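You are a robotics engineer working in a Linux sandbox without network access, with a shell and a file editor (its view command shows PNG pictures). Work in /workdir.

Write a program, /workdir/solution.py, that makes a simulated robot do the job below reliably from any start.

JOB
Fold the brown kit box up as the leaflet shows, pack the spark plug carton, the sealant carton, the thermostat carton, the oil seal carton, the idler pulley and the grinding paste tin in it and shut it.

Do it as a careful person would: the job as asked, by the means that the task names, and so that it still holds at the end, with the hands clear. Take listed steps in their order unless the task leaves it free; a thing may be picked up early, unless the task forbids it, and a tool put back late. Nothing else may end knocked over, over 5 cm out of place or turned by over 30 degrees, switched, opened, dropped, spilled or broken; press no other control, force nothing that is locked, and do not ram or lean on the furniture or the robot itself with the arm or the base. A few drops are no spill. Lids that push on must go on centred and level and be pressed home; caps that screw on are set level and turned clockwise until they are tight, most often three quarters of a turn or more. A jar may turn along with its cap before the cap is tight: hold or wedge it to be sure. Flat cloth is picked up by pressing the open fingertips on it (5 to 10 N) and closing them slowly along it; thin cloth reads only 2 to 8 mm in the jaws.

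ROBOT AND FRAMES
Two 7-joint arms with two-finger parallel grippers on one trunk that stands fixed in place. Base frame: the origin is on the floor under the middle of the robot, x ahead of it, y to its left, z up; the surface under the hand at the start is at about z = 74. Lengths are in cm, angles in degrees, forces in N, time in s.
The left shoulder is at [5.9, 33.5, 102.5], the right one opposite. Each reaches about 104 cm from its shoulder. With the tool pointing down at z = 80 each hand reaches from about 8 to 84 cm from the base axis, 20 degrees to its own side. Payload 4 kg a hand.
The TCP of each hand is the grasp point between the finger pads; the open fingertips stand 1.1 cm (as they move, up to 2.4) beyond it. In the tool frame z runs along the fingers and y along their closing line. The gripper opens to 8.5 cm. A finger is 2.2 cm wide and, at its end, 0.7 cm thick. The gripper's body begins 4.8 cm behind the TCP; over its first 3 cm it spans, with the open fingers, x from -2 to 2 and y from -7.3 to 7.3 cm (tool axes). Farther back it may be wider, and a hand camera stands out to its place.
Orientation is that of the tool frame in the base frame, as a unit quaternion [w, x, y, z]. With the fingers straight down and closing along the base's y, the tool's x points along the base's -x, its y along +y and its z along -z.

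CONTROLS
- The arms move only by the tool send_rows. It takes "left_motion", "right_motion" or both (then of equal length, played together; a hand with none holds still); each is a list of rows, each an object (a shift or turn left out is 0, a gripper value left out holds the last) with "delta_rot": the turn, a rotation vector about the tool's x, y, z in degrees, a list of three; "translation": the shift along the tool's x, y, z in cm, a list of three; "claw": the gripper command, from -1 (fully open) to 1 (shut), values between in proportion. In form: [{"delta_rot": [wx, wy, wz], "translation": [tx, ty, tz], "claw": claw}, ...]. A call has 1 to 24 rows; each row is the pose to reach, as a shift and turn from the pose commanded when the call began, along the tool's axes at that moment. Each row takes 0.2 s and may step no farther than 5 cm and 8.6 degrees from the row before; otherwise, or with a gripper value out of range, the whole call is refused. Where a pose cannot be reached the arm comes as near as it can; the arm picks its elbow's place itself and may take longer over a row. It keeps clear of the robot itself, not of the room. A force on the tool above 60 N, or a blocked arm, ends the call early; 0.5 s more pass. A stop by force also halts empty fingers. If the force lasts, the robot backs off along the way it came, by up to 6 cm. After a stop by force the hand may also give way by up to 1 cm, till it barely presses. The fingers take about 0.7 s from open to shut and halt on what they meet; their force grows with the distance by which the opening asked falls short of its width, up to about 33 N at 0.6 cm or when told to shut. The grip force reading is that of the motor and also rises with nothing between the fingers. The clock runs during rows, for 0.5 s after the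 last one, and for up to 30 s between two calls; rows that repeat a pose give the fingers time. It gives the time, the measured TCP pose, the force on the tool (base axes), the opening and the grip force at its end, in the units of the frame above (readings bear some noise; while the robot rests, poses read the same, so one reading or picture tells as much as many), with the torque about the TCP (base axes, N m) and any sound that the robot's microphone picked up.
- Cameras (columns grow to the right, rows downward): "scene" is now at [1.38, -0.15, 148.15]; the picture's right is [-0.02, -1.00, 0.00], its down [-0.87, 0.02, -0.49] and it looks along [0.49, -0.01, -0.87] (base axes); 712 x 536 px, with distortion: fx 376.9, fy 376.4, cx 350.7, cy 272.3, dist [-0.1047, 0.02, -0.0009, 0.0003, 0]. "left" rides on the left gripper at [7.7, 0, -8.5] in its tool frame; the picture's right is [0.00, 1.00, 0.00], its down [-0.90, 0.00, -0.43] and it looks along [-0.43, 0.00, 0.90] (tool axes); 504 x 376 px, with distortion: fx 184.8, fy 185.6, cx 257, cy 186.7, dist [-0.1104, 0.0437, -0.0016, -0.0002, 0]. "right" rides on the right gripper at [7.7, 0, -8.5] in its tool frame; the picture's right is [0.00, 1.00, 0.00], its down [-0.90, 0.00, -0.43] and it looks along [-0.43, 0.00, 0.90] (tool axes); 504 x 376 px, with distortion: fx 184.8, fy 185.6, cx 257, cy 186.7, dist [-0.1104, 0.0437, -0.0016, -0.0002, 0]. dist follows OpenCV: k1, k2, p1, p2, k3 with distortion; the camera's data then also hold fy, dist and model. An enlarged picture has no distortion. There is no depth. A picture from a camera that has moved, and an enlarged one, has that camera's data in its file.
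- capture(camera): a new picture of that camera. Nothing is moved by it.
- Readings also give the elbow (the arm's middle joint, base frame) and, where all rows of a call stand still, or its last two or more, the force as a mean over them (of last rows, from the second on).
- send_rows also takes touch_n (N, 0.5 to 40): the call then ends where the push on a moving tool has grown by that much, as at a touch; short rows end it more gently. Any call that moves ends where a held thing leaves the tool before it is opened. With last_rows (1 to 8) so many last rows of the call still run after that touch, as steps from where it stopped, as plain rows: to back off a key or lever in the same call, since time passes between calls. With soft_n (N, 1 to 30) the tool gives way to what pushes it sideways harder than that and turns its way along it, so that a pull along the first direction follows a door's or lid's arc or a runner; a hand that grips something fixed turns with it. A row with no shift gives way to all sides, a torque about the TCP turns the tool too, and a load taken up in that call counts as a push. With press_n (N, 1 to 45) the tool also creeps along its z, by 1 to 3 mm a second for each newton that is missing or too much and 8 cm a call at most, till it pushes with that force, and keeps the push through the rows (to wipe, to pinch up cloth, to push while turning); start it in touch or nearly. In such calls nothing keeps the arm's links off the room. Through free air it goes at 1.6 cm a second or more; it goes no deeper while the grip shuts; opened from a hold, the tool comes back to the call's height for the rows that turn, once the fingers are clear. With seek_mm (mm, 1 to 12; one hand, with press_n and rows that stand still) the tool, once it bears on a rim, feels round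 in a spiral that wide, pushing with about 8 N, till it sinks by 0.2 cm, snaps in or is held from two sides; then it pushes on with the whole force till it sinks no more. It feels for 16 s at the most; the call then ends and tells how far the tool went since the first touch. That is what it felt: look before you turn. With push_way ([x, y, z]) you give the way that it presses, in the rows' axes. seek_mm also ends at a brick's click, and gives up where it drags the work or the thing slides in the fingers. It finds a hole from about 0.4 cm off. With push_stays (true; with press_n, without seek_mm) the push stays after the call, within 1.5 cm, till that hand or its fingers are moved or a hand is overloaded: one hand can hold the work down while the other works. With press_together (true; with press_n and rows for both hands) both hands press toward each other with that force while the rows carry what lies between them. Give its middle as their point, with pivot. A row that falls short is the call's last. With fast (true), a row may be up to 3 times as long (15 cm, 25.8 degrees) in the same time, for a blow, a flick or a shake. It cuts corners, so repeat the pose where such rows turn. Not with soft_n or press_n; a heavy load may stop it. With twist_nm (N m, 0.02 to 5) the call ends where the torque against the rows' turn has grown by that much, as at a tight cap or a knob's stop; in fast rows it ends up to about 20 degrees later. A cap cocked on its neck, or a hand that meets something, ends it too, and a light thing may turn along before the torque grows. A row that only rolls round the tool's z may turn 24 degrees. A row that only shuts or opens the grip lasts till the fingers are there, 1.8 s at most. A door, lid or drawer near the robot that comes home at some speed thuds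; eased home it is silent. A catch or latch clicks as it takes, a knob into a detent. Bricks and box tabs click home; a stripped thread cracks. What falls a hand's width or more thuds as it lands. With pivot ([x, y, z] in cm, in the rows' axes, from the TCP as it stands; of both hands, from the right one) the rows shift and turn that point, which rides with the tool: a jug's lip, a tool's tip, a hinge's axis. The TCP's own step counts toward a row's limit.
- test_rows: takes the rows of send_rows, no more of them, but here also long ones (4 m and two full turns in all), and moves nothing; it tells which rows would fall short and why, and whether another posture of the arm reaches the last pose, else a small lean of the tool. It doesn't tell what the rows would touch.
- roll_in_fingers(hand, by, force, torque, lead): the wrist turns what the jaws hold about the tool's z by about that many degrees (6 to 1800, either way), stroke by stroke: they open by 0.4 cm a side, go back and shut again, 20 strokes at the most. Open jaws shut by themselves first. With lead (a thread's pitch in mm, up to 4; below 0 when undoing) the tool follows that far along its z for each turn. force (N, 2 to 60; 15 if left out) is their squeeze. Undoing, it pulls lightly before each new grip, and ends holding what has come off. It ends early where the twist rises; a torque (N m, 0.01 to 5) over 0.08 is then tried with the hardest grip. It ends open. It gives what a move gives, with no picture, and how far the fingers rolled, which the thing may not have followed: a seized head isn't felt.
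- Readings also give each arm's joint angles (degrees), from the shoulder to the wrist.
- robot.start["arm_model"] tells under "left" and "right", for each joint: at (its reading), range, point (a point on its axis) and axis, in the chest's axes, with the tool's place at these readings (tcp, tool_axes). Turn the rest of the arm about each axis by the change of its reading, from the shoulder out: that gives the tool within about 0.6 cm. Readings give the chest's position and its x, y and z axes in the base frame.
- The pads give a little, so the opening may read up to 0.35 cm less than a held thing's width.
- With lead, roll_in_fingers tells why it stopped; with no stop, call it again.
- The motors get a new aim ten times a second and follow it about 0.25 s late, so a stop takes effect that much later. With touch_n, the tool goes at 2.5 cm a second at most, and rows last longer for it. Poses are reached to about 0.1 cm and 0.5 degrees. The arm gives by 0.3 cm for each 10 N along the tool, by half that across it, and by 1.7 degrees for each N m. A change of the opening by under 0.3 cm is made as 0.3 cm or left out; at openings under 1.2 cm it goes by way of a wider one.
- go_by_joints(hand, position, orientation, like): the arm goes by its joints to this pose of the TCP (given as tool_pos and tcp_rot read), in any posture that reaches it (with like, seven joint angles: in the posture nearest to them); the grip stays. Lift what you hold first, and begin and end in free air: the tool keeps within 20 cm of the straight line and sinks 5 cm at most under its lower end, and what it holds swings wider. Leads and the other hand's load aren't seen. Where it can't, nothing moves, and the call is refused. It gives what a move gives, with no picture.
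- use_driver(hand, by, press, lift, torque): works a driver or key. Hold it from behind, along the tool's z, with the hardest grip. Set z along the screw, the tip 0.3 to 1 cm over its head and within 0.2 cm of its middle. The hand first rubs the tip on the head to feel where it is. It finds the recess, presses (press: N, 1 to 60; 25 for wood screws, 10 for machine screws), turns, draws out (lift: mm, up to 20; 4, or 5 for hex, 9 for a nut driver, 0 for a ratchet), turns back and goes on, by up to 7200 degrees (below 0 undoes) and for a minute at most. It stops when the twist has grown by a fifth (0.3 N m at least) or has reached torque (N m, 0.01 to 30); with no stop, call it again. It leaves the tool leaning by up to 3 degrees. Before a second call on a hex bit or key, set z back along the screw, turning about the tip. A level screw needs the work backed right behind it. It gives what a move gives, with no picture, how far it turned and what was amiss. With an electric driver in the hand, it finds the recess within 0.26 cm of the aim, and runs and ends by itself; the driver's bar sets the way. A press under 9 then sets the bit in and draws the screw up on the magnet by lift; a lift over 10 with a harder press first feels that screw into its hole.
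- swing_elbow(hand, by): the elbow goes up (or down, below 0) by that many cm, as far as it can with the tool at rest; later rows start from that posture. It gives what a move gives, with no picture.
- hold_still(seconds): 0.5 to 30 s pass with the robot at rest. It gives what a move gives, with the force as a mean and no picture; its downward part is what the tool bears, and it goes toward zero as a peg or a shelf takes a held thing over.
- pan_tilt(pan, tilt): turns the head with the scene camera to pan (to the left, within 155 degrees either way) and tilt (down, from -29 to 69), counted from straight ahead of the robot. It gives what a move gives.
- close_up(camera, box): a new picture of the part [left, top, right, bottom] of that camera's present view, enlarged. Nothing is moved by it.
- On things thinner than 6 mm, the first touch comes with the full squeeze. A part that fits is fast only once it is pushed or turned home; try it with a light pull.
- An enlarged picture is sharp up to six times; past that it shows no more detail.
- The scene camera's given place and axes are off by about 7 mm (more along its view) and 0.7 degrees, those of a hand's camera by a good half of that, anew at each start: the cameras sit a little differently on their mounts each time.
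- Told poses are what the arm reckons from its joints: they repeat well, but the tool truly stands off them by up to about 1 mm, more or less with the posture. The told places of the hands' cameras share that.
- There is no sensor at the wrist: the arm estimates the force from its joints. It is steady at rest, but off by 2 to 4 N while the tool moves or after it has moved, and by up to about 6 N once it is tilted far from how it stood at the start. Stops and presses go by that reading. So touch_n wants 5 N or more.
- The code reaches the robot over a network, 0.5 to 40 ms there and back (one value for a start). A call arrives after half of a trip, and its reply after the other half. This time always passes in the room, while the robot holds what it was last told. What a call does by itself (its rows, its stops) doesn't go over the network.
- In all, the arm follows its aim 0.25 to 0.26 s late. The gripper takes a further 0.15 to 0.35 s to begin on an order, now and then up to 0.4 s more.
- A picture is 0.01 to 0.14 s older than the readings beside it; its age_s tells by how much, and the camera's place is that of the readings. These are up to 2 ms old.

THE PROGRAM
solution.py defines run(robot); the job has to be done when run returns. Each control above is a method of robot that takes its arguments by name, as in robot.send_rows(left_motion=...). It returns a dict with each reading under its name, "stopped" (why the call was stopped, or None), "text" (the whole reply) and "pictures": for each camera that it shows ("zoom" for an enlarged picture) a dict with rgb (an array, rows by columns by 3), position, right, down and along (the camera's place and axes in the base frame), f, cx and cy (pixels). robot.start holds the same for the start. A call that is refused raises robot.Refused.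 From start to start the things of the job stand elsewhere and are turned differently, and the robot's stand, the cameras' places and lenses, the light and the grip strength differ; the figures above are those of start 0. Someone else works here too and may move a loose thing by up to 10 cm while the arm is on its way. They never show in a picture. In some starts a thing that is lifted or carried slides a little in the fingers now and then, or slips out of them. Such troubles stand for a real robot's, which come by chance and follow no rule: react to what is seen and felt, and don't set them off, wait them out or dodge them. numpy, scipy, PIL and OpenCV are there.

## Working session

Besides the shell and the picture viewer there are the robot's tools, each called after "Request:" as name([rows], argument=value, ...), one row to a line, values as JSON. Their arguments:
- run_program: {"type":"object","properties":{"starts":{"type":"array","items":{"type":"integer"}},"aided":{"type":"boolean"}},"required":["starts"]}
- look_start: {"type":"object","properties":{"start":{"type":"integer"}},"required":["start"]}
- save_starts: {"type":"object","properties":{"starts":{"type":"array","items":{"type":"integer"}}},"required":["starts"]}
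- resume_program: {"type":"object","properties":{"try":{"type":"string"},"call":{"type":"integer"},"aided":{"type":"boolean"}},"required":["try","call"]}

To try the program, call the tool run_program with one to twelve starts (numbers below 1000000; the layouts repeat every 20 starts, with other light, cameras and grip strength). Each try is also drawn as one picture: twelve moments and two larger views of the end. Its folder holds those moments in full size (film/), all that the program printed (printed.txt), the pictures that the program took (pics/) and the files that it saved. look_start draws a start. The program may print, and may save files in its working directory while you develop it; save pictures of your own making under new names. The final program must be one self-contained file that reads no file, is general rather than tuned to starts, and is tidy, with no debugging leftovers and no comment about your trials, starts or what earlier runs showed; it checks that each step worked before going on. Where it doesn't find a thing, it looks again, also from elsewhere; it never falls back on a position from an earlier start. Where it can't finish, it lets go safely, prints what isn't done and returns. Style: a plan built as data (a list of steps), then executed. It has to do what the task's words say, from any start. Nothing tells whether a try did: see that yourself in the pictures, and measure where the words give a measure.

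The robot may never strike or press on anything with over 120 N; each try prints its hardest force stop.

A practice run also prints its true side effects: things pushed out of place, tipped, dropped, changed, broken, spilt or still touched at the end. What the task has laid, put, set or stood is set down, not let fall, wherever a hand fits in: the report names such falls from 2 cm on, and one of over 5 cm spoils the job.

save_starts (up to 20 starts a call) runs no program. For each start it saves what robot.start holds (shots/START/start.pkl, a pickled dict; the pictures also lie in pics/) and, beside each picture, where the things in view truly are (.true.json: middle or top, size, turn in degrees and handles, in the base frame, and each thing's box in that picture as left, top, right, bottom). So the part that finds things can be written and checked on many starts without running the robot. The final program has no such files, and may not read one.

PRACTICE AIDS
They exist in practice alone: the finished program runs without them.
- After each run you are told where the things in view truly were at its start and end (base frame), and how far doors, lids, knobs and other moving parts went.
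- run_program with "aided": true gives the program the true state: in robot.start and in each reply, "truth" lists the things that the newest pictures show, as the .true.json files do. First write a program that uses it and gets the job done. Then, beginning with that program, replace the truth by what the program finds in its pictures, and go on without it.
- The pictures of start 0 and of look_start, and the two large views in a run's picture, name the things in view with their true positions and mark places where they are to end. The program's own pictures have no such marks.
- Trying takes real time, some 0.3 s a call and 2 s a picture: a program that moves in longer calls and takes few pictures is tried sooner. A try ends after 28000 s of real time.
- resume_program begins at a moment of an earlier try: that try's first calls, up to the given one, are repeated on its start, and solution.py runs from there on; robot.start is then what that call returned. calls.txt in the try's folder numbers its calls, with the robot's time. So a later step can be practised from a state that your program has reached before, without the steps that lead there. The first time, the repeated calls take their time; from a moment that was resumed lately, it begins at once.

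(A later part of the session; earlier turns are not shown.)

```bash
cd /workdir; cat src/b_eyes.py; cat dev/tv.py
```

```text
# ---------------------------------------------------------------- pictures

class View:
    """A picture with its camera. The mount's error is a turn and a shift in the camera's axes."""

    def __init__(self, picture, camera, mount):
        self.picture, self.camera, self.mount = picture, camera, mount
        self.tones = np.log(np.asarray(picture['rgb'], np.float32) + 6)
        self.axes = np.array([picture['right'], picture['down'], picture['along']], float).T
        self.size = vec(*self.tones.shape[1::-1])

    def eye(self):
        return np.asarray(self.picture['position']) + self.axes @ self.mount[3:]

    def pixels(self, points, mount=None):
        c, mount = self.picture, self.mount if mount is None else mount
        p = (points - np.asarray(c['position'])) @ self.axes - mount[3:]
        p = p @ Rotation.from_rotvec(np.radians(mount[:3])).as_matrix()
        depth = np.maximum(p[..., 2], 1e-3)
        x, y = np.clip(p[..., 0] / depth, -3, 3), np.clip(p[..., 1] / depth, -3, 3)
        if c.get('dist') is not None:
            k1, k2, p1, p2, k3 = c['dist']
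            r = x * x + y * y
            gain = 1 + r * (k1 + r * (k2 + r * k3))
            x, y = (x * gain + 2 * p1 * x * y + p2 * (r + 2 * x * x),
                    y * gain + p1 * (r + 2 * y * y) + 2 * p2 * x * y)
        return np.stack([c['f'] * x + c['cx'], c.get('fy', c['f']) * y + c['cy']], -1)

    def scale(self, points):
        """Pixels to a cm at these points."""
        return self.picture['f'] / np.linalg.norm(points - self.eye(), axis=-1)

    def shows(self, pixels):
        return np.all((pixels > 2) & (pixels < self.size - 3), -1)

    def read(self, pixels, image=None):
        image, pixels = self.tones if image is None else image, pixels.astype(np.float32)
        return cv2.remap(image, pixels[..., 0], pixels[..., 1], cv2.INTER_LINEAR, borderMode=cv2.BORDER_REPLICATE)

    def plan(self, place, height, half_x, half_y, step):
        """The level plane at this height seen from above: rows run along x, columns along y."""
        xs, ys = (np.arange(-round(h / step), round(h / step) + 1) * step for h in (half_x, half_y))
        grid = np.stack(np.broadcast_arrays(xs[:, None], ys[None], height), -1)
        points = place.world(grid)
        return self.read(self.pixels(points)), points


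def warmth(tones):
    return tones[..., 0] - tones[..., 2]


def neutral(tones):
    """Grey, white or card: lit, and neither green nor purple."""
    green = tones[..., 1] - (tones[..., 0] + tones[..., 2]) / 2
    return (np.abs(green) < 0.09) & (tones[..., 1] > 4.2)


def table_tone(view):
    """The bare table's tones in a picture that shows much of it."""
    tones = view.plan(Place(55, -5, 0), 0, 28, 45, 0.5)[0]
    tones = tones[neutral(tones)]
    cool = np.abs(warmth(tones) - np.percentile(warmth(tones), 25)) < 0.07
    return np.median(tones[cool], 0)


def card_map(view, table):
    """1 where the picture shows brown card, 0 elsewhere."""
    tones = cv2.GaussianBlur(view.tones, (0, 0), 0.7)
    warm = warmth(tones) - warmth(table)
    green = tones[..., 1] - (tones[..., 0] + tones[..., 2]) / 2
    return (np.clip(warm / 0.34, 0, 1) * (warm < 0.95) * (np.abs(green - 0.03) < 0.14)).astype(np.float32)


Rim = namedtuple('Rim', 'points normals names')


def silhouette(view, place, angles, step=0.6):
    """Points of the box's outline in this view (box frame), with outward normals (pixels)."""
    mask = np.zeros(view.tones.shape[:2], np.uint8)
    points, normals, names = [], [], []
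    for name, panel in PANELS.items():
        flat, out = along_outline(panel.outline, step)
        faces = np.array([folded(name, flat, angles, z) for z in (0, CARD)])
        seen = view.pixels(place.world(faces))
        corners = np.array([folded(name, panel.outline, angles, z) for z in (0, CARD)])
        around = np.concatenate([*seen, *view.pixels(place.world(corners))])
        cv2.fillConvexPoly(mask, cv2.convexHull(np.clip(around, -3000, 3000).round().astype(np.int32)), 1)
        beside = [view.pixels(place.world(folded(name, flat + 0.1 * way, angles, 0))) - seen[0]
                  for way in (out[:, ::-1] * [1, -1], out)]
        normal = unit(beside[0][:, ::-1] * [1, -1])
        normal *= np.sign(np.sum(normal * beside[1], 1) + 1e-9)[:, None]
        outer = np.argmax(np.sum(seen * normal, -1), 0)
        points.append(faces[outer, np.arange(len(flat))])
        normals.append(normal)
        names += [name] * len(flat)
    points, normals, names = np.concatenate(points), np.concatenate(normals), np.array(names)
    world = place.world(points)
    pixels, scale = view.pixels(world), view.scale(world)[:, None]
    probes = np.array([pixels + normals * np.maximum(d * scale, 2) for d in (0.2, 0.45, 0.8)])
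    keep = ~view.read(probes, mask).any(0) & view.shows(probes).all(0)
    return Rim(points[keep], normals[keep], names[keep])


def find_rim(view, card, place, rim, reach):
    """Where card ends within reach of each outline point: the points found, and their pixels."""
    world = place.world(rim.points)
    pixels, scale = view.pixels(world), view.scale(world)[:, None]
    offsets = np.arange(-round(reach / 0.04) - 10, round(reach / 0.04) + 11) * 0.04
    lines = pixels[:, None] + rim.normals[:, None] * (offsets * scale)[..., None]
    across = rim.normals[:, None, ::-1] * [1, -1] * scale[..., None]
    profile = np.mean([view.read(lines + across * d, card) for d in (-0.2, -0.1, 0, 0.1, 0.2)], 0)
    sums = np.cumsum(profile, 1)
    fall = (2 * sums[:, 9:-11] - sums[:, :-20] - sums[:, 18:-2]) / 9
    best = np.argmax(fall - 0.15 * np.abs(offsets[10:-10]) / reach, 1)
    rows = np.arange(len(best))
    good = fall[rows, best] > 0.45
    found = lines[rows, best + 10] - rim.normals * 0.02 * scale
    return Rim(*(part[good] for part in rim)), found[good]


def rim_errors(view, place, rim, found, mount=None):
    world = place.world(rim.points)
    return np.sum((view.pixels(world, mount) - found) * rim.normals, 1) / view.scale(world)


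def search_box(view, card, guess, angles, span, turn_span):
    """The place round a guess where the box's outline best parts card from no card."""
    rim = silhouette(view, guess, angles, 1.2)
    world = guess.world(rim.points)
    shifts = np.arange(-span, span + 0.1, 1.0)
    soft = cv2.GaussianBlur(card, (0, 0), 0.5 * float(view.scale(world).mean()))
    out = rim.normals * view.scale(world)[:, None]
    moves = np.stack(np.broadcast_arrays(shifts[:, None], shifts[None], 0.0), -1).reshape(-1, 1, 3)
    best = (-np.inf, guess)
    for change in np.arange(-turn_span, turn_span + 0.1, 3.0):
        pixels = view.pixels(guess._replace(yaw=guess.yaw + change).world(rim.points) + moves)
        scores = np.mean(view.read(pixels - out, soft) - view.read(pixels + out, soft), 1)
        dx, dy, _ = moves[np.argmax(scores), 0]
        best = max(best, (scores.max(), Place(guess.x + dx, guess.y + dy, guess.yaw + change)))
    return best[1]


def fit_box(view, card, place, angles, loose=(), reaches=(1.6, 0.7, 0.35)):
    """Fit the box's outline to a view. Gives the place and the share of the outline that agrees."""
    for reach in reaches:
        rim = silhouette(view, place, angles)
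        firm = ~np.isin(rim.names, loose)
        seen, found = find_rim(view, card, place, Rim(*(part[firm] for part in rim)), reach)
        if len(found) < 15:
            return place, 0.0
        start = vec(*place)
        fit = least_squares(
            lambda p: np.r_[rim_errors(view, Place(*p), seen, found), (p - start) * [0.05, 0.05, 0.02]],
            start, loss='cauchy', f_scale=reach / 4)
        place = Place(*fit.x)
    return place, np.sum(np.abs(fit.fun[:-3]) < 0.2) / firm.sum()


def calibrate(views, cards, place):
    """Place of the flat blank and mount errors of the cameras that best explain all the views."""
    cameras = sorted({view.camera for view in views})
    spread = np.concatenate([[0.7] * 6 if camera == 'scene' else [0.4] * 6 for camera in cameras])
    places = [fit_box(view, card, place, {}, reaches=(2.5, 1.2, 0.6))[0] for view, card in zip(views, cards)]
    state = np.r_[place, np.zeros(len(spread))]
    for reach in (0.7, 0.35, 0.25):
        rims = [find_rim(v, c, p, silhouette(v, p, {}), reach) for v, c, p in zip(views, cards, places)]

        def errors(p):
            mounts = dict(zip(cameras, p[3:].reshape(-1, 6)))
            return np.concatenate([rim_errors(v, Place(*p[:3]), *rim, mounts[v.camera])
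                                   for v, rim in zip(views, rims)] + [0.15 * p[3:] / spread])

        state = least_squares(errors, state, loss='soft_l1', f_scale=reach / 3).x
        places = [Place(*state[:3])] * len(views)
        mounts = dict(zip(cameras, state[3:].reshape(-1, 6)))
        for view in views:
            view.mount = mounts[view.camera]
    agreeing = [np.sum(np.abs(rim_errors(v, places[0], *rim)) < 0.12) for v, rim in zip(views, rims)]
    return places[0], mounts, min(agreeing)


def part_looks(name, step):
    """A part's top as it should look with a margin of table, and the lines in it."""
    part = PARTS[name]
    x, y = np.meshgrid(*(np.arange(-round((s / 2 + 0.7) / step), round((s / 2 + 0.7) / step) + 1) * step
                         for s in part[:2]), indexing='ij')
    look = np.full((*x.shape, 3), 0.9, np.float32)
    if part.band is None:
        radius = np.hypot(x, y)
        for size, colour in [(part.width / 2, part.colour)] + RINGS[name]:
            look[radius < size] = colour
        off = np.abs(radius - part.width / 2)
        if len(RINGS[name]) > 1:
            off = np.min([off] + [np.abs(radius - size) for size, _ in RINGS[name]], 0)
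    else:
        out = np.maximum(np.abs(x) - part.length / 2, np.abs(y) - part.width / 2)
        look[out < 0] = part.colour
        look[(out < 0) & (y < -0.22 * part.width)] = part.band
        off = np.abs(out)
    return cv2.GaussianBlur(np.log(look), (0, 0), 0.7), np.exp(-(off / 0.12) ** 2).astype(np.float32)


def contrasts(tones):
    mean = tones.mean(-1, keepdims=True)
    return (tones - 0.5 * mean).astype(np.float32)


def find_part(view, name, near, span, floor=0.0, allowed=None):
    """The best match for a part's top within span of a place: (likeness, place)."""
    part = PARTS[name]
    height, size = floor + part.height, np.hypot(part.length, part.width) / 2 + 1.5

    def best_match(centre, yaws, half, step, measure):
        best = (-np.inf, centre)
        for yaw in yaws:
            tones, points = view.plan(centre._replace(yaw=yaw), height, half + size, half + size, step)
            scores = measure(tones)
            i, j = (np.array(tones.shape[:2]) - scores.shape) // 2
            points = points[i:i + scores.shape[0], j:j + scores.shape[1]]
            inside = np.hypot(points[..., 0] - centre.x, points[..., 1] - centre.y) <= half
            inside &= view.shows(view.pixels(points))
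            if allowed:
                inside &= allowed(points)
            at = np.unravel_index(np.argmax(np.where(inside, scores, -np.inf)), scores.shape)
            if inside[at]:
                best = max(best, (float(scores[at]), Place(*points[at][:2], yaw)))
        return best

    def likeness(step):
        look = contrasts(part_looks(name, step)[0])

        def measure(tones):
            tones = contrasts(tones)
            match = cv2.matchTemplate(tones, look, cv2.TM_CCOEFF_NORMED)
            strength = cv2.matchTemplate(tones, look, cv2.TM_CCOEFF) / np.sum((look - look.mean((0, 1))) ** 2)
            return match * np.clip(np.minimum(strength / 0.35, 2.2 / np.maximum(strength, 1e-3)), 0, 1)
        return measure

    def edges(tones):
        tones = cv2.GaussianBlur(tones, (0, 0), 1.2)
        slope = np.sqrt(sum(np.sum(g * g, -1) for g in np.gradient(tones, axis=(0, 1))))
        return cv2.matchTemplate(np.minimum(slope, 0.15) ** 0.7, part_looks(name, 0.06)[1], cv2.TM_CCORR)

    turns = part.band is not None
    step = 0.35 if span > 20 else 0.25
    place = best_match(near, np.arange(0, 360, 12) if turns else [0], span, step, likeness(step))[1]
    score, place = best_match(place, place.yaw + np.arange(-8, 9, 2) if turns else [0], 1.2, 0.12, likeness(0.12))
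    place = best_match(place, place.yaw + np.arange(-5, 5.1, 1) if turns else [0], 0.8, 0.06, edges)[1]
    return score, place


def strongest_line(view, centre, half_x, half_y, slants, length, measure):
    """The line of this length, about square to x, along which the measure is greatest."""
    best = (-np.inf, centre)
    for slant in slants:
        tones, points = view.plan(centre._replace(yaw=slant), 0, half_x, half_y, 0.2)
        votes = cv2.blur(measure(tones).astype(np.float32), (round(length / 0.2), 1), borderType=cv2.BORDER_CONSTANT)
        at = np.unravel_index(np.argmax(votes), votes.shape)
        best = max(best, (float(votes[at]), Place(*points[at][:2], slant)))
    return best


def find_table_edge(view, table, box):
    """The table's near edge: a frame on it with x pointing onto the table."""
    def measure(tones):
        inner, outer, floor = (np.roll(tones, n, 0) for n in (-1, 1, 14))
        top = (np.abs(warmth(inner) - warmth(table)) < 0.12) & (inner[..., 1] > table[1] - 0.4)
        return np.clip(inner[..., 1] - outer[..., 1], 0, 0.7) * top * (floor[..., 1] < table[1] - 0.4)
    return strongest_line(view, Place(box.x - 20, box.y, 0), 22, 60, np.arange(-6, 6.1, 0.5), 120, measure)


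def find_leaflet(view, table, box):
    """The foot of the leaflet: a frame at its middle with x pointing behind it."""
    def measure(tones):
        light = cv2.blur(tones[..., 2], (1, 3))
        before, behind = np.roll(tones, 3, 0), np.roll(light, -3, 0)
        bare = np.abs(warmth(before) - warmth(table)) < 0.15
        rise = np.clip(behind - np.roll(light, 2, 0), 0, 0.35)
        return rise * bare * (behind > table[2] + 0.03) * (np.roll(light, 12, 0) < behind - 0.1)
    return strongest_line(view, Place(box.x + 28, box.y, 0), 16, 50, np.arange(-30, 30.1, 1.5), 42, measure)

import sys,json,pickle,time
exec(open('/workdir/src/a_base.py').read()+open('/workdir/src/b_eyes.py').read())
np.set_printoptions(precision=2,suppress=True,linewidth=200)
ims=[]
for n in map(int,sys.argv[1:]) if sys.argv[1:] else range(20):
    s=pickle.load(open(f'/workdir/shots/{n}/start.pkl','rb')); T={t['name']:t for t in json.load(open(f'/workdir/shots/{n}/pics/000_scene.true.json'))['things']}
    t0=time.time(); vs=[View(s['pictures'][c],c,np.zeros(6)) for c in('scene','left','right')]; v=vs[0]
    tabs=[table_tone(x) for x in vs]; cards=[card_map(x,t) for x,t in zip(vs,tabs)]
    p=search_box(v,cards[0],Place(54,-10,0),{},22,48); p,q=fit_box(v,cards[0],p,{}); b=T['brown kit box']; tr=vec(*b['centre'][:2],b['yaw'])
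    p2,m,ag=calibrate(vs,cards,p); t1=time.time()
    e=find_table_edge(v,tabs[0],p2); l=find_leaflet(v,tabs[0],p2); t2=time.time()
    print(n,vec(*p)-tr,round(q,2),vec(*p2)-tr,ag,'edge',round(e[0],2),vec(*e[1]),'leaf',round(l[0],2),vec(*l[1]),f'{t1-t0:.1f} {t2-t1:.1f}')
    out=[]
    ok=lambda P:(e[1].local(P)[...,0]>0)&~((l[1].local(P)[...,0]>-1)&(np.abs(l[1].local(P)[...,1])<28))&(P[...,0]<95)&(np.abs(P[...,1]+8)<60)
    for k in PARTS:
        sc,pl=find_part(v,k,Place(58,-8,0),66,allowed=ok)
        if k in T: out.append(f"{k[:3]} {sc:.2f} {np.hypot(pl.x-T[k]['centre'][0],pl.y-T[k]['centre'][1]):.1f}/{wrapped(pl.yaw-T[k]['yaw']) if PARTS[k].band else 0:.0f}")
    print('    ',' | '.join(out),f'{time.time()-t2:.1f}')
    im=np.ascontiguousarray(s['pictures']['scene']['rgb'][...,::-1])
    for P in(e[1].world([[0,y,0] for y in range(-50,51,4)]),l[1].world([[0,y,0] for y in range(-21,22,3)])):
        for u in v.pixels(P): cv2.circle(im,tuple(int(a) for a in u),1,(0,0,255),-1)
    ims.append(im[100:440,150:600])
while len(ims)%4: ims.append(0*ims[0])
cv2.imwrite('/workdir/pics/t.png',np.vstack([np.hstack(ims[i:i+4]) for i in range(0,len(ims),4)]))
```

```bash
cd /workdir; cat dev/lib.py; cat dev/job1.py
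```

```text
import numpy as np, cv2, time, re
from scipy.spatial.transform import Rotation as Rot
np.set_printoptions(precision=2, suppress=True, linewidth=200)
V=lambda *a: np.array(a,float)
def unit(v): v=np.asarray(v,float); return v/np.linalg.norm(v)
def rot(axis,deg): return Rot.from_rotvec(unit(axis)*np.radians(deg)).as_matrix()
X,Y,Z=np.eye(3)
DOWN=np.diag([-1.,1,-1])
def quat(q): return Rot.from_quat([q[1],q[2],q[3],q[0]]).as_matrix()
def tip_reach(w): return np.sqrt(5.7**2-(3.7-(8.5-w)/2)**2)-3.235
def claw(w): return float(np.clip(1-2*w/8.5,-1,1))
class Rig:
    def __init__(s,robot):
        s.r=robot; s.last=robot.start; s.cmd={}; s.n=0; s.w={}
        for h in('left','right'):
            s.sync(h); s.w[h]=s.last[h+'_width'] if s.last[h+'_width']>0.5 else 0
            if s.F(h)[2]>10: s.cmd[h]=(s.cmd[h][0]-Z*s.F(h)[2]/20,s.cmd[h][1])
    def meas(s,h): return np.array(s.last[h+'_tool_pos']),quat(s.last[h+'_tcp_rot'])
    def sync(s,h): s.cmd[h]=s.meas(h)
    def call(s,name,**k):
        r=getattr(s.r,name)(**k); s.n+=1
        if 'left_tool_pos' in r: s.last=r
        return r
    def play(s,paths,step=4.5,turn=8.0,free=False,**opt):
        """paths: hand -> list of (p,R,w) key poses, all lists of equal length"""
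        if free:
            for h in paths: s.sync(h)
        hs=list(paths); cur={h:(*s.cmd[h],s.w[h]) for h in hs}; rows={h:[] for h in hs}
        for i in range(len(paths[hs[0]])):
            n=1
            for h in hs:
                p,R,w=paths[h][i]; p0,R0,w0=cur[h]
                n=max(n,int(np.ceil(np.linalg.norm(p-p0)/step)),int(np.ceil(np.degrees(Rot.from_matrix(R0.T@R).magnitude())/turn)))
            for h in hs:
                p,R,w=paths[h][i]; p0,R0,w0=cur[h]; rv=Rot.from_matrix(R0.T@R).as_rotvec()
                if w is None: w=w0
                for k in range(1,n+1): rows[h].append((p0+(p-p0)*k/n,R0@Rot.from_rotvec(rv*k/n).as_matrix(),w))
                cur[h]=(p,R,w)
        gaps=[hand_gap(*[rows[h][i] if h in rows else (*s.cmd[h],s.w[h]) for h in('left','right')]) for i in range(len(rows[hs[0]]))]
        if min(gaps)<2.5: print('  GAP',round(min(gaps),1),'row',int(np.argmin(gaps)),'of',len(gaps))
        if min(gaps)<0.9: raise RuntimeError('hands too near')
        N=len(rows[hs[0]]); m=int(np.ceil(N/np.ceil(N/21)))
        for i in range(0,N,m):
            a={}
            for h in hs:
                p0,R0=s.cmd[h]
                a[h+'_motion']=[dict(translation=(R0.T@(p-p0)).tolist(),delta_rot=np.degrees(Rot.from_matrix(R0.T@R).as_rotvec()).tolist(),claw=claw(w)) for p,R,w in rows[h][i:i+m]]
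            idle={h:(*s.cmd[h],s.w[h]) for h in('left','right') if h not in hs}
            r=s.call('send_rows',**a,**opt)
            for h in hs:
                p,R,w=rows[h][i:i+m][-1]; s.cmd[h]=(p,R); s.w[h]=w
                if 'press_n' in opt or 'soft_n' in opt: s.sync(h)
            if 'short' in r['text'] or 'reach' in r['text']: print('  TEXT',[l for l in r['text'].split('\n') if 'short' in l or 'reach' in l]); raise RuntimeError('short')
            if 'click' in r['text'] or 'thud' in r['text']: print('  SOUND',[l for l in r['text'].split('\n') if 'click' in l or 'thud' in l])
            if r['stopped']:
                print('  stopped',s.n,r['stopped'][:70]); s.sync('left'); s.sync('right')
                if 'held thing' not in r['stopped']: break
                k=min(N-1,i+int(re.search(r'row (\d+)',r['stopped']).group(1))-1)
                rest={h:rows[h][k:] for h in hs}; rest.update({h:[idle[h]]*(N-k) for h in idle})
                return s.play(rest,step,turn,**opt)
        return r
    def tips(s,h,keys,**k):
        """keys: (tip point, R, w): the point midway between the fingertips"""
        return s.play({h:s.tk(h,keys)},**k)
    def tk(s,h,keys):
        out=[];w0=s.w[h]
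        for p,R,w in keys:
            w0=w0 if w is None else w
            out.append((np.asarray(p,float)-R[:,2]*tip_reach(w0),R,w0))
        return out
    def tip(s,h):
        p,R=s.meas(h); return p+R[:,2]*tip_reach(s.last[h+'_width'])
    def F(s,h): return np.array(s.last[h+'_ft_force'])
    def pic(s,cam,box=None):
        if box is None: r=s.call('capture',camera=cam); s.lp=r; return r['pictures'][cam]
        r=s.call('close_up',camera=cam,box=[int(b) for b in box]); s.lp=r; return r['pictures']['zoom']
def project(c,P):
    d=np.atleast_2d(P)-c['position']; z=d@c['along']; x=d@c['right']/z; y=d@c['down']/z
    if c.get('dist') is not None:
        k1,k2,p1,p2,k3=c['dist']; r2=x*x+y*y; g=1+r2*(k1+r2*(k2+r2*k3))
        x,y=x*g+2*p1*x*y+p2*(r2+2*x*x),y*g+p1*(r2+2*y*y)+2*p2*x*y
    return np.stack([c['f']*x+c['cx'],c.get('fy',c['f'])*y+c['cy']],-1)
def truth_box(t):
    for x in t:
        if x['name']=='brown kit box': return np.array([*x['centre'][:2],74.0]),rot(Z,x['yaw'])
def angles(t): return {x['name'][14:]:x['now'] for x in t if 'now' in x}

_log=open('log.txt','w')
def print(*a):
    _log.write(' '.join(str(np.round(x,2)) if isinstance(x,(float,np.floating)) else str(x) for x in a)+'\n'); _log.flush()
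def report(g,tag,cam='right',hands=('left','right')):
    if cam:
        u=g.pic(cam) if cam!='none' else None; t=g.lp['truth']
    else: t=g.last['truth']
    b=[x for x in t if x['name']=='brown kit box']
    print(g.n,tag,' '.join(f'{k}={v}' for k,v in angles(t).items() if abs(v)>0.5),*[f"box {x['centre']} {x['yaw']} {x['tilt']}" for x in b],*[f'{h[0]}{np.round(g.F(h),1)}' for h in hands])
def box_fit(t):
    """box pose from the truth, using the pivots for a finer yaw"""
    O,B=truth_box(t)
    for x in t:
        if x['name'] in('brown kit box left side','brown kit box right side') and x['name'].endswith('left side'):
            a=np.array(x['axis']); B=rot(Z,np.degrees(np.arctan2(-a[0],a[1])))
    return O,B
class Kin:
    def __init__(s,start,h):
        m=start['arm_model'][h]; C=np.array(start['chest axes']).T; c=np.array(start['chest position'])
        s.q0=np.array(m['at']); s.lim=np.array(m['range']); s.pt=np.array(m['point'])@C.T+c; s.ax=np.array([unit(a) for a in m['axis']])@C.T
        s.p0=C@m['tcp']+c; s.R0=Rot.from_matrix(C@np.array(m['tool_axes']).T).as_matrix()
    def fk(s,q):
        R=np.eye(3); t=np.zeros(3); pts=[]; axs=[]
        Rs=Rot.from_rotvec(s.ax*np.radians(q-s.q0)[:,None]).as_matrix()
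        for i in range(7):
            pts.append(R@s.pt[i]+t); axs.append(R@s.ax[i])
            t=t+R@(s.pt[i]-Rs[i]@s.pt[i]); R=R@Rs[i]
        return R@s.p0+t,R@s.R0,np.array(pts),np.array(axs)
    def ik(s,p,R,q,pull=None,n=60):
        q=np.array(q,float)
        for i in range(n):
            p1,R1,pts,axs=s.fk(q)
            e=np.r_[(p-p1)/30,Rot.from_matrix(R@R1.T).as_rotvec()]
            J=np.vstack([np.cross(axs,p1-pts).T/30,axs.T]); Ji=J.T@np.linalg.inv(J@J.T+1e-4*np.eye(6))
            d=Ji@e
            if pull is not None and i<n-8: d+=(np.eye(7)-Ji@J)@np.radians(pull-q)*0.3
            elif np.linalg.norm(e)<1e-4: break
            q=np.clip(q+np.degrees(d)*min(1,0.3/max(1e-9,np.abs(d).max())),s.lim[:,0],s.lim[:,1])
        return q,np.linalg.norm(e)*30
def toq(R): x,y,z,w=Rot.from_matrix(R).as_quat(); return [w,x,y,z]
def jump(g,h,p,R,like):
    q,e=Kin(g.r.start,h).ik(p,R,like,pull=np.array(like,float)) if 'arm_model' in g.r.start else (np.array(like),0)
    r=g.call('go_by_joints',hand=h,position=list(map(float,p)),orientation=list(map(float,toq(R))),like=list(map(float,q))); g.sync(h)
    print('jump',h,q.round(),round(e,2),r[h+'_joint angles'],r['clock'])
FLIP=V(-5,50,-55,95,-125,-65,-20)
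def frame(z,x):
    z=unit(z); x=unit(x-z*(z@x)); return np.stack([x,np.cross(z,x),z],1)
def pinch(g,h,edge,u,cam,w0=8.4,w1=6.9,w2=6.0,top=16,dz=1.3,rep=None):
    """edge: point on the table under the free edge; u: outward; cam: side of the camera"""
    R0=frame(-Z,cam); ax=np.cross(u,Z); m=edge+u*(0.4-w0/2)
    g.tips(h,[(m+Z*3,R0,w0),(m+Z*1.5,R0,w0),(m+Z*1.5,R0,w0)],free=True);g.tips(h,[(m+Z,R0,w0)],free=True)
    m0=m+Z*(0.15-dz)
    g.tips(h,[(m0,R0,w0)],step=0.4)
    g.tips(h,[(m0,R0,w1)]*3)
    if rep: rep('in')
    piv=m0-u*3.6+Z*0.15
    g.tips(h,[(piv+rot(ax,a)@(m0-piv),rot(ax,a)@R0,w1+(w2-w1)*a/top) for a in np.linspace(0,top,9)[1:]])
    if rep: rep('up')
    p,R=g.cmd[h]
    g.play({h:[(p+Z*1.0,R,8.5)]*4+[(p+Z*6+u*0.5,R,8.5)]})
    if rep: rep('rest')
def hand_points(w):
    """surface samples of a gripper in the tool frame, from the TCP"""
    P=[]
    def box(x0,x1,y,d0,d1,y0=None):
        for x in np.linspace(x0,x1,max(2,int((x1-x0)/1.2)+1)):
            for d in np.linspace(d0,d1,max(2,int((d1-d0)/1.2)+1)):
                for yy in np.linspace(-y,y,max(2,int(2*y/1.2)+1)): P.append((x,yy,2.44-d))
    e=2.44-tip_reach(w); k=w/8.5
    box(-1.1,1.1,1.25+w/2,e,3.8+e); box(-1.35,1.35,2.9+3.3*k,4.8,6); box(-1.95,1.95,4.5+2.5*k,6.8,7.5); box(-1.95,1.95,6.1+1.2*k,8.5,10.5)
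    box(-5.8,0,2.2,10.2,14); box(2,9.5,1.8,9.1,12.7); box(0,7.5,4.7,16,19.5)
    for d in np.arange(11,38,1.2):
        r=3.75 if d<16 else 4.6
        for a in np.arange(0,6.28,0.35): P.append((r*np.cos(a),r*np.sin(a),2.44-d))
    return np.array(P)
from scipy.spatial import cKDTree
_hp={}
def hand_gap(a,b):
    Q=[]
    for p,R,w in (a,b):
        w=round(w*2)/2
        if w not in _hp: _hp[w]=hand_points(w)
        Q.append(p+_hp[w]@R.T)
    if np.linalg.norm(a[0]-b[0])>45: return 30
    return cKDTree(Q[0]).query(Q[1],distance_upper_bound=6)[0].min()
co=lambda a:np.cos(np.radians(a)); si=lambda a:np.sin(np.radians(a))
def posed(cam,lean=None,deg=0):
    R=frame(-Z,cam)
    return R if lean is None else rot(np.cross(Z,lean),deg)@R
SCENE=dict(position=V(1.38,-0.15,148.15),right=unit(V(-0.02,-1,0)),down=unit(V(-0.87,0.02,-0.49)),along=unit(V(0.49,-0.01,-0.87)),f=377,cx=351,cy=272)
class Job:
    def __init__(s,robot):
        s.g=Rig(robot); s.r=robot; s.O=None; s.fit()
    def fit(s):
        t=s.g.last['truth']; O,B=truth_box(t)
        for x in t:
            if 'axis' in x:
                a=np.array(x['axis'])
                if abs(a[2])<0.01:
                    y=np.degrees(np.arctan2(a[1],a[0])); y0=np.degrees(np.arctan2(B[1,0],B[0,0])); y=y0+(y-y0+45)%90-45
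                    if abs(y-y0)<1: B=rot(Z,(y+y0)/2); break
        s.O,s.B=O,B
    def W(s,*a): return s.O+s.B@V(*a)
    def D(s,*a): return s.B@V(*a)
    def rep(s,tag,h=None):
        g=s.g; t=g.last['truth']; b=[x for x in t if x['name']=='brown kit box']
        A=' '.join(f"{''.join(w[0] for w in k.split()) if k!='lid' else k}={v:.0f}" for k,v in angles(t).items() if abs(v)>1)
        print(g.n,f"{g.last['clock']:.0f}s",tag,'|',A,'|',*[f"{np.round(s.B.T@(V(*x['centre'])-s.O),1)[:2]} {x['yaw']:.0f} t{x['tilt']}" for x in b],*([f"F{np.round(s.B.T@g.F(h),0)} w{g.last[h+'_width']:.2f}/{g.last[h+'_grip_force']:.0f} tip{np.round(s.B.T@(g.tip(h)-s.O),1)}"] if h else []))
    def zoom(s,P=(0,0,3),r=70):
        sc=s.r.start.get('pictures',{}).get('scene') or getattr(s,'sc',None) or s.g.pic('scene'); s.sc=sc
        u,v=project(sc,s.W(*P))[0]; s.g.pic('scene',[u-r*1.33,v-r,u+r*1.33,v+r])
    def side(s,h): return s.D(0,1 if h=='left' else -1,0)
    def both(s,keys,**k):
        g=s.g; n=max(len(v) for v in keys.values())
        return g.play({h:g.tk(h,v+[v[-1]]*(n-len(v))) for h,v in keys.items()},**k)
    def lifted(s,h,z=9):
        p,R=s.g.cmd[h]; t=p+R[:,2]*tip_reach(s.g.w[h]); return (V(t[0],t[1],max(t[2],74+z)),R,None)
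    def setup(s,h,first,hx,hy,lean=25,w=0):
        """worker h goes above its first key, the other hand presses the card down"""
        o='left' if h=='right' else 'right'; R=posed(s.side(o),s.side(o),lean); P=s.W(hx,hy,0)
        def route(h,key,mid):
            a=s.lifted(h); b=(V(key[0][0],key[0][1],83),key[1],key[2]); d=s.side(h)
            out=lambda k:(k[0]+d*max(0,7-(k[0]-mid)@d),k[1],k[2])
            return [a,out(a),out(b),b]
        if np.linalg.norm(s.g.tip(o)-P)<1.2: return s.both({h:route(h,first,P-s.side(o)*4)+[first]})
        mid=(P+first[0])/2
        s.both({h:route(h,first,mid)+[first],o:route(o,(P,R,w),mid)+[(P+Z*1.5,R,w),(P+Z*0.3,R,w),(P-Z*1.0,R,w)]})
    def lift(s,h,hx,hy,out,L,holder,push=1.6,t0=8,cam=None,top=44):
        g=s.g; u=s.D(*out,0); ax=np.cross(u,Z); H=s.W(hx,hy,0)
        R0=posed(s.side(h) if cam is None else cam); R=rot(ax,t0)@R0
        at=lambda r,z,R=R0:(H+u*r+Z*z,R,0)
        s.setup(h,at(L+1.6,1.5,R),*holder)
        g.tips(h,[at(L+1.6,0.3,R),at(L+1.6,-0.6,R),at(L+0.66,-0.6,R),at(L+0.66-push/2,-0.6,R),at(L+0.66-push,-0.6,R)]+[at(L*co(a)+0.66-push,L*si(a),R) for a in (0,3,7,*np.linspace(12,top,7),top,top,top)]); s.rep('up',h)
        k=[at(L+0.8,3.5),at(L+2.2,1.4),at(L+2,0.1),at(L+1,0.1)]+[at(L*co(a)+1.25-push-0.005*(a-15),0.1+L*(si(a)-si(15))) for a in (15,20,27,35,45,58)]
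        g.tips(h,k); s.rep('arc',h)
        return at
    def fold(s,h,hx,hy,out,L,goal,holder,name,wait=3.0,cam=None,again=False):
        g=s.g; r=L-1.05
        if again:
            at=lambda r,z:(s.W(hx,hy,0)+s.D(*out,0)*r+Z*z,posed(s.side(h) if cam is None else cam),0); s.setup(h,at(3,6),*holder); g.tips(h,[at(3,2.5)])
        else: at=s.lift(h,hx,hy,out,L,holder,cam=cam)
        over=lambda a:at(r*co(a)+0.15*si(a)+0.66,min(r-0.8,0.15+r*si(a)-0.15*co(a)))
        g.tips(h,[over(a) for a in np.linspace(95,goal,8)]+[over(goal)]*int(wait/0.2)); s.rep('over',h)
        g.tips(h,[over(a) for a in np.linspace(goal,95,4)[1:]]+[at(2.2,L+1.5)]); s.rep('rest',h)
    def ear(s,h,sx,sy,holder,wait=3.0):
        g=s.g; R=posed(s.side(h),s.side(h),25)
        at=lambda a,b,w=4.2,z=2.0:(s.W(sx*(10.65+a+w/2),sy*(7.82+b),z),R,w)
        s.setup(h,at(6,1.5,0),*holder)
        path=[(5,2.8),(4,3.8),(2.7,4.9),(1.4,5.4),(0.2,5.4),(-1,5,4.2,1.8),(-1.9,4.2,4.2,1.8),(-2.6,3.2),(-3.1,1.85,4.2,2.3),(-3.1,0.6,4.2,2.5),(-3.1,-0.6,3.7,2.3),(-2.8,-1.7,3.1),(-2.1,-2.7,2.4),(-1.7,-3.1,1.85)]
        g.tips(h,[at(*p) for p in path]+[at(*path[-1])]*int(wait/0.2)); s.rep('ear over',h)
        g.tips(h,[at(-3,-2.2),at(-3.2,-1.5),at(-3.2,1),at(-3.2,3),at(-3.2,5,4.2,8)]); s.rep('ear rest',h)
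    def st(s,y,z,w,lam):
        R=posed(s.D(1,0,0))
        return (s.W(0,y+w/2*co(lam),z+w/2*si(lam)),rot(s.D(1,0,0),lam)@R,w)
    def front(s,h='right'):
        g=s.g; R=posed(s.D(1,0,0)); at=s.lift(h,0,-13.8,(0,-1),5.35,(0,3.5),cam=s.D(1,0,0),top=50)
        def gr(a,lam,w,d=3.0,y=0): return (s.W(0,y-8.15-5.97*co(a)+d*si(lam),0.2+5.97*si(a)+d*co(lam)),rot(s.D(-1,0,0),lam)@R,w)
        g.tips(h,[at(0.5,3.6),at(-1.5,3.4),at(-3,2.6),at(-3,2.6),at(-3,2.6),at(-1,3.6),at(1.5,6.5),gr(0,0,6,7,-1),gr(0,0,6,7,-1),gr(0,0,6,3,-1)]); s.rep('stand',h)
        g.tips(h,[gr(0,0,0)]*5+[gr(a,a*0.2,0) for a in(6,14,24,36,48,60,72,84,84,84,84,84)]); s.rep('up',h)
        g.tips(h,[gr(84,17,4)]*3+[gr(70,14,4,5),gr(60,10,4,7.5),(s.W(0,-18.5,12),R,4),s.st(-19,6,5,58),s.st(-17,3.5,5,58)]); s.rep('back',h)
    def span(s,ya,za,yb,zb): return s.st(ya,za,float(np.hypot(yb-ya,zb-za)),np.degrees(np.arctan2(zb-za,yb-ya)))
    def go(s,h,keys,tag,**k):
        r=s.g.tips(h,keys,**k); s.rep(tag,h); return r
    def roll(s,h='right'):
        g=s.g; y=-8.3; R=posed(s.D(1,0,0)); x=-2; T=50
        def st(*k): p,R,w=s.st(*k); return p+s.D(x,0,0),R,w
        s.go(h,[st(*k) for k in((-12,3.7,5,58),(-10,4.3,5,58),(y,4.5,5,58))]+[st(y,4.5,w,58) for w in(4.5,4,3.5,3.2,3.2)],'near')
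        s.go(h,[st(y,*k) for k in((4.3,2.8,45),(4.0,2.4,30),(3.6,2.1,15),(3.0,2.1,0),(2.0,2.1,0),(1.5,2.1,0))],'rolled')
        def at(t,z,w): return (s.W(x,-8.3+max(w,0.93)/2,z),rot(s.D(0,-1,0),t)@R,w)
        s.go(h,[at(t,1.5+1.2*t/T,2.1) for t in(15,30,T)],'tilt')
        for z in(2.0,1.0,0.0):
            s.go(h,[at(T,z,2.1)]*2,z)
        s.zoom((0,-8,4))
        s.go(h,[at(T,0,1.5)]*4,'sq1')
        s.go(h,[at(T,0,0)]*6,'sq')
        s.go(h,[at(T,0,2)]*4,'open')
        s.go(h,[at(T,3,3),at(20,8,3),(s.W(0,-22,14),R,3)],'off'); s.zoom((0,-8,4))
    def drag(s,O,yaw,pl=(0,19),pr=(0,0),dz=0.5):
        g=s.g; P={'left':V(*pl,0),'right':V(*pr,0)}; R={h:posed(s.side(h),s.side(h),20) for h in P}
        s.both({h:[s.lifted(h),(s.W(*P[h])+Z*9,R[h],0),(s.W(*P[h])+Z*1.5,R[h],0),(s.W(*P[h])+Z*0.5,R[h],0),(s.W(*P[h])+Z*(0.7-dz),R[h],0)] for h in P})
        y0=np.degrees(np.arctan2(s.B[1,0],s.B[0,0])); O=V(*O,74); n=int(max(np.linalg.norm(O-s.O)/1.2,abs(yaw-y0)/3))+1
        keys={h:[] for h in P}
        for t in np.linspace(0,1,n+1)[1:]:
            T=rot(Z,(yaw-y0)*t)
            for h in P: keys[h].append((s.O+(O-s.O)*t+T@s.B@P[h]+Z*(0.7-dz),T@R[h],0))
        s.both(keys); s.rep('dragged','left'); s.rep('dragged','right')
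        s.both({h:[(k[-1][0]+Z*2,*k[-1][1:])] for h,k in keys.items()}); s.fit(); print(s.O,np.degrees(np.arctan2(s.B[1,0],s.B[0,0])))
    def lidpt(s,bw,lid,r,n):
        """point r along the lid from its hinge and n off its inner face"""
        a=bw+lid
        return s.W(0,8.16+5.32*co(bw)+r*co(a)-n*si(a),0.15+5.32*si(bw)+r*si(a)+n*co(a))
    def leaning(s,deg,cam=-1): return rot(s.D(-1,0,0),deg)@posed(s.D(cam,0,0))
    def raise_lid(s,h='left'):
        g=s.g; gr=lambda a,w,n=1.9:(s.lidpt(a,0,8.5,n)+s.D(-10.3,0,0),rot(s.D(-1,0,0),25-0.72*a)@posed(s.side(h)),w)
        s.setup(h,gr(0,3,6.5),2,1.5,lean=18)
        s.go(h,[gr(0,3)]+[gr(0,0)]*4+[gr(a,0) for a in(3,8,14,20,28,36,44,52,60,68)]+[gr(68,0)]*10,'lid up')
        s.go(h,[gr(68,3)]*3+[gr(64,3,5),gr(60,3,9),(s.W(-10,12,26),posed(s.side(h)),0),(s.W(0,30,22),s.leaning(30),0),(s.W(0,32,10),s.leaning(50),0),(s.W(0,28,4),s.leaning(50),0)],'free')
        s.zoom((0,10,8),110)
        push=lambda bw,r,lean:(s.lidpt(bw,0,r,-0.6),s.leaning(lean),0)
        s.go(h,[push(a,12,50) for a in(15,25,35,45,55,65,75,85,93)]+[push(93,12,50)]*8,'lid 90')
        s.go(h,[push(a,12,50) for a in(80,65,50,38)],'lid rest')
    def shut(s,h='left'):
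        g=s.g
        push=lambda bw,lid,r=11:(s.lidpt(bw,lid,r,-0.5),s.leaning(50-0.3*lid),0)
        R=s.leaning(-55,1); top=lambda z,y=-7.35:(s.W(0,y,z),R,0)
        def tuck(lid,f,d=2.1):
            p=s.lidpt(90,lid,15.25+d*co(f)+0.15*si(f),d*si(f)-0.15*co(f)); return (p+s.D(0,-0.38,-0.54),R,0)
        s.go('right',[s.lifted('right',10),top(9),top(7),top(6),top(5.3)],'hold')
        s.go(h,[push(a,0) for a in(45,55,65,75,85,90)]+[push(90,a) for a in(10,20,30,36,42,48)],'up')
        s.go('right',[top(7,-9),top(7,-14)],'clear')
        s.go(h,[push(90,a) for a in(56,64,69,69)],'low'); s.zoom((0,0,5),75)
        s.go('right',[tuck(69,50,3.2)[:1]+(R,0)]+[tuck(69,f,d) for f,d in((70,3),(90,2.6),(105,2.3),(115,2.1),(115,2.1))],'tuck'); s.zoom((0,0,5),75)
        s.both({h:[push(90,a) for a in(72,75,78,80,80)],'right':[tuck(a,115) for a in(71,73,75,77,77)]}); s.rep('in',h); s.rep('in','right')
        p=g.tip('right'); s.go('right',[(p+s.D(0,-2,0.3),R,0),top(9,-15)],'away'); s.zoom((0,0,5),75)
        s.go(h,[push(90,a) for a in(84,88,92,94)]+[push(90,94)]*15,'home')
        p=g.tip(h); R=g.cmd[h][1]
        s.go(h,[(p+Z*z,R,0) for z in(0.5,1,2,4,8)],'off'); s.zoom((0,0,5),75)
        for i in range(3): g.call('hold_still',seconds=5); s.zoom((0,0,5),75); s.rep('wait',h)
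```

```bash
cd /workdir; cat dev/e17.py; cat dev/e15.py; cat dev/mk.sh dev/log.sh; cat dev/fake.py
```

```text
def run(robot):
    s=j=Job(robot); g=j.g; g.w['right']=5; h='right'
    y=-8.3; R=posed(s.D(1,0,0)); x=4.5
    def st(*k): p,R,w=s.st(*k); return p+s.D(x,0,0),R,w
    s.go(h,[st(*k) for k in((-12,3.7,5,58),(-10,4.3,5,58),(y,4.5,5,58))]+[st(y,4.5,w,58) for w in(4.5,4,3.5,3.2,3.2)],'near')
    RL=posed(s.side('left'),s.side('left'),25)
    s.go(h,[st(y,*k) for k in((4.3,2.8,45),(4.0,2.4,30),(3.6,2.1,15),(3.0,2.1,0),(2.0,2.1,0),(1.5,2.1,0))],'rolled')
    g.tips('left',[(s.W(0,3.5,1),RL,0),(s.W(-2,4,8),RL,0),(s.W(-6.5,4,8),RL,0)]); g.sync('left')
    def at(z,w): return (s.W(x,-8.3+max(w,0.93)/2,z),R,w)
    RL=posed(s.side('left'),unit(s.D(-0.5,1,0)),32); top=lambda z:(s.W(-6.5,-7.9,z),RL,0)
    s.go('left',[top(8.5),top(7),top(6.2)],'touch')
    for z in(5.0,4.2,3.5): s.go('left',[top(z)]*2,z)
    s.zoom((0,-8,4))
    for i in range(3):
        s.go(h,[at(1.5,1.5)]*3+[at(1.5,0)]*5,'sq')
        s.go(h,[at(1.5,1.5)]*5,'open'); s.rep('l','left')
    s.go('left',[top(8),(s.W(-6,4,9),RL,0)],'off')
ITEMS={'S':('spark plug carton',4.6,2.4),'L':('sealant carton',2.8,2.2),'T':('thermostat carton',5.4,2.8),'O':('oil seal carton',4.8,1.8),'P':('idler pulley',5.2,2.4),'G':('grinding paste tin',4.6,2.5)}
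def reach(h,p,R,w):
    sh=V(5.9,33.5 if h=='left' else -33.5,102.5); ax=np.cross(Z,(sh-p)*V(1,1,0))
    for a in range(0,40,2):
        Q=rot(ax,a)@R
        if np.linalg.norm(p-Q[:,2]*31-sh)<71.5: break
    if a: print('lean',a)
    return p,Q,w
def pack(s,k,h,ax,path,off=0,dz=1.0):
    g=s.g; name,w,ht=ITEMS[k]; t=[x for x in s.T if x['name']==name][0]; c=V(*t['centre'][:2],74)
    cam=s.side(h) if ax=='x' else s.D(-1,0,0)
    R1=posed(cam); a=np.degrees(np.arctan2(cam[1],cam[0]))
    per={'S':180,'L':180,'T':90,'O':90}.get(k); 
    if per: a=a+(t['yaw']-a+per/2)%per-per/2
    R0=posed(V(co(a),si(a),0)); c=c+R0[:,0]*off; H=17 if h=='left' else 9
    tcp=lambda p,R,ww:reach(h,p+Z*(dz+tip_reach(w)),R,ww); wo=min(8.5,w+2.6); g.sync(h)
    g.play({h:g.tk(h,[s.lifted(h,H)])+[tcp(c+Z*H,R0,wo),tcp(c+Z*3,R0,wo),tcp(c,R0,wo)]+[tcp(c,R0,0)]*5}); s.rep('grip '+k,h)
    P=lambda p,z:s.W(*p,z)+R1[:,0]*off
    R1=R1@rot(Y,np.degrees(np.arcsin(g.cmd[h][1][2,0])))
    g.play({h:[tcp(c+Z*3,R0,0),tcp(c+Z*H,R0,0),tcp(P(path[0],H),R1,0),tcp(P(path[0],4),R1,0),tcp(P(path[0],1.5),R1,0),tcp(P(path[0],0.55),R1,0)]}); s.rep('down '+k,h)
    g.play({h:[tcp(P(p,0.55),R1,0) for p in path]+[tcp(P(path[-1],0.3),R1,0)]+[tcp(P(path[-1],0.3),R1,w+0.7)]*4},step=1.0); s.rep('set '+k,h)
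    g.play({h:[tcp(P(path[-1],3),R1,w+0.7),tcp(P(path[-1],H),R1,w+0.7),tcp(s.W(0,0,H)+s.side(h)*24,R1,w+0.7)]}); s.fit()
    g.pic('scene'); print(*[(x['name'][:5],np.round(s.B.T@(V(*x['centre'])-s.O),1),x['tilt']) for x in g.lp['truth'] if x['name'] in [v[0] for v in ITEMS.values()] and np.linalg.norm(V(*x['centre'])-s.O)<15])
def run(robot):
    s=j=Job(robot); g=j.g
    g.tips('left',[(s.W(0,26,12),s.leaning(40),0),(s.W(0,28,24),s.leaning(0),0)])
    R=posed(s.side('right'))
    g.tips('right',[s.lifted('right',5)]*3); g.sync('right')
    for sx,z in((-1,2.0),(1,3.0),(-1,4.0),(1,4.8)):
        s.go('right',[(s.W(sx*6,0,z),R,0)]+[(s.W(sx*x,0,z),R,0) for x in(7,8,8.5,9,9.5,10,10)],z); g.tips('right',[(s.W(sx*6,0,z),R,0)]); s.fit()
    g.tips('right',[(s.W(0,0,9),R,0),(s.W(0,-24,12),R,0)]); s.fit()
    g.pic('scene'); s.T=g.lp['truth']
    s.T=s.T+[dict(name='sealant carton',centre=[82.1,26.1,75.1],yaw=116.0),dict(name='grinding paste tin',centre=[60.2,37,75],yaw=0),dict(name='spark plug carton',centre=[50.3,32,75],yaw=-80),dict(name='idler pulley',centre=[72.9,-37.5,75],yaw=0)]
    pack(s,'S','left','x',[(4.0,-1),(5.3,-2.3)])
    pack(s,'P','right','x',[(-0.5,3.9),(0.5,4.75),(5.0,4.75)])
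    pack(s,'L','left','y',[(-4.0,3.5),(-4,4.5),(-4,5.8)],off=-1.8)
    pack(s,'T','right','y',[(-5.5,-1),(-7,-1.5)])
    pack(s,'G','left','y',[(-0.6,-1.5),(-0.6,-2.1)])
    pack(s,'O','right','y',[(0,2)],dz=0.5) if 0 else None
    s.zoom((0,0,3),70)
    g.tips('left',[(s.W(0,28,24),s.leaning(0),0),(s.W(0,28,14),s.leaning(40),0),(s.W(0,24,8),s.leaning(50),0)])
    g.tips('right',[(s.W(0,-16,14),s.leaning(-55,1),0)])
    s.shut()
#!/bin/bash
cd /workdir/dev; cat lib.py "$@" > ../solution.py; python3 -m py_compile ../solution.py
#!/bin/bash
d=$(ls -d /workdir/runs/* | tail -${1:-1}); for x in $d; do echo $x; cat $(find $x -name log.txt) | cut -c1-${2:-260}; done
# dry run of solution.py on a robot that only follows its rows
import sys,pickle,json,runpy,os,numpy as np
from scipy.spatial.transform import Rotation as Rot
n=int(sys.argv[1]) if len(sys.argv)>1 else 8
class Fake:
    class Refused(Exception): pass
    def __init__(s):
        s.start=pickle.load(open(f'/workdir/shots/{n}/start.pkl','rb'))
        t=json.load(open(f'/workdir/shots/{n}/pics/000_scene.true.json')); s.start['truth']=t if isinstance(t,list) else t['things']
        s.s=dict(s.start)
    def out(s): return dict(s.s)
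    def go_by_joints(s,hand,position,orientation,like): s.s[hand+'_tool_pos']=position; s.s[hand+'_tcp_rot']=orientation; s.s['clock']+=11; return s.out()
    def send_rows(s,**k):
        for h in('left','right'):
            if h+'_motion' in k:
                rows=k[h+'_motion']; assert 1<=len(rows)<=24
                pt,pr=np.zeros(3),Rot.identity()
                for r in rows:
                    t=np.array(r.get('translation',[0,0,0]));q=Rot.from_rotvec(np.radians(r.get('delta_rot',[0,0,0])))
                    m=3 if k.get('fast') else 1
                    assert np.linalg.norm(t-pt)<=5*m and np.degrees((pr.inv()*q).magnitude())<=8.6*m,(t,pt); pt,pr=t,q
                    if 'claw' in r: s.s[h+'_width']=(1-r['claw'])*4.25
                q=s.s[h+'_tcp_rot']; R=Rot.from_quat([*q[1:],q[0]])
                s.s[h+'_tool_pos']=(np.array(s.s[h+'_tool_pos'])+R.apply(pt)).tolist(); x=(R*pr).as_quat(); s.s[h+'_tcp_rot']=[x[3],*x[:3]]
        s.s['clock']+=0.5+0.2*len(rows); return s.out()
    def capture(s,camera): return s.out()
    def close_up(s,camera,box): r=s.out(); r['pictures']={'zoom':s.start['pictures'][camera]}; return r
    def hold_still(s,seconds): s.s['clock']+=seconds; return s.out()
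os.makedirs('/tmp/fake',exist_ok=True); os.chdir('/tmp/fake')
try: runpy.run_path('/workdir/solution.py')['run'](Fake())
finally: print(''.join(l[:110].rstrip('\n')+'\n' for l in open('log.txt') if 'GAP' in l or len(sys.argv)>2 or True))
```

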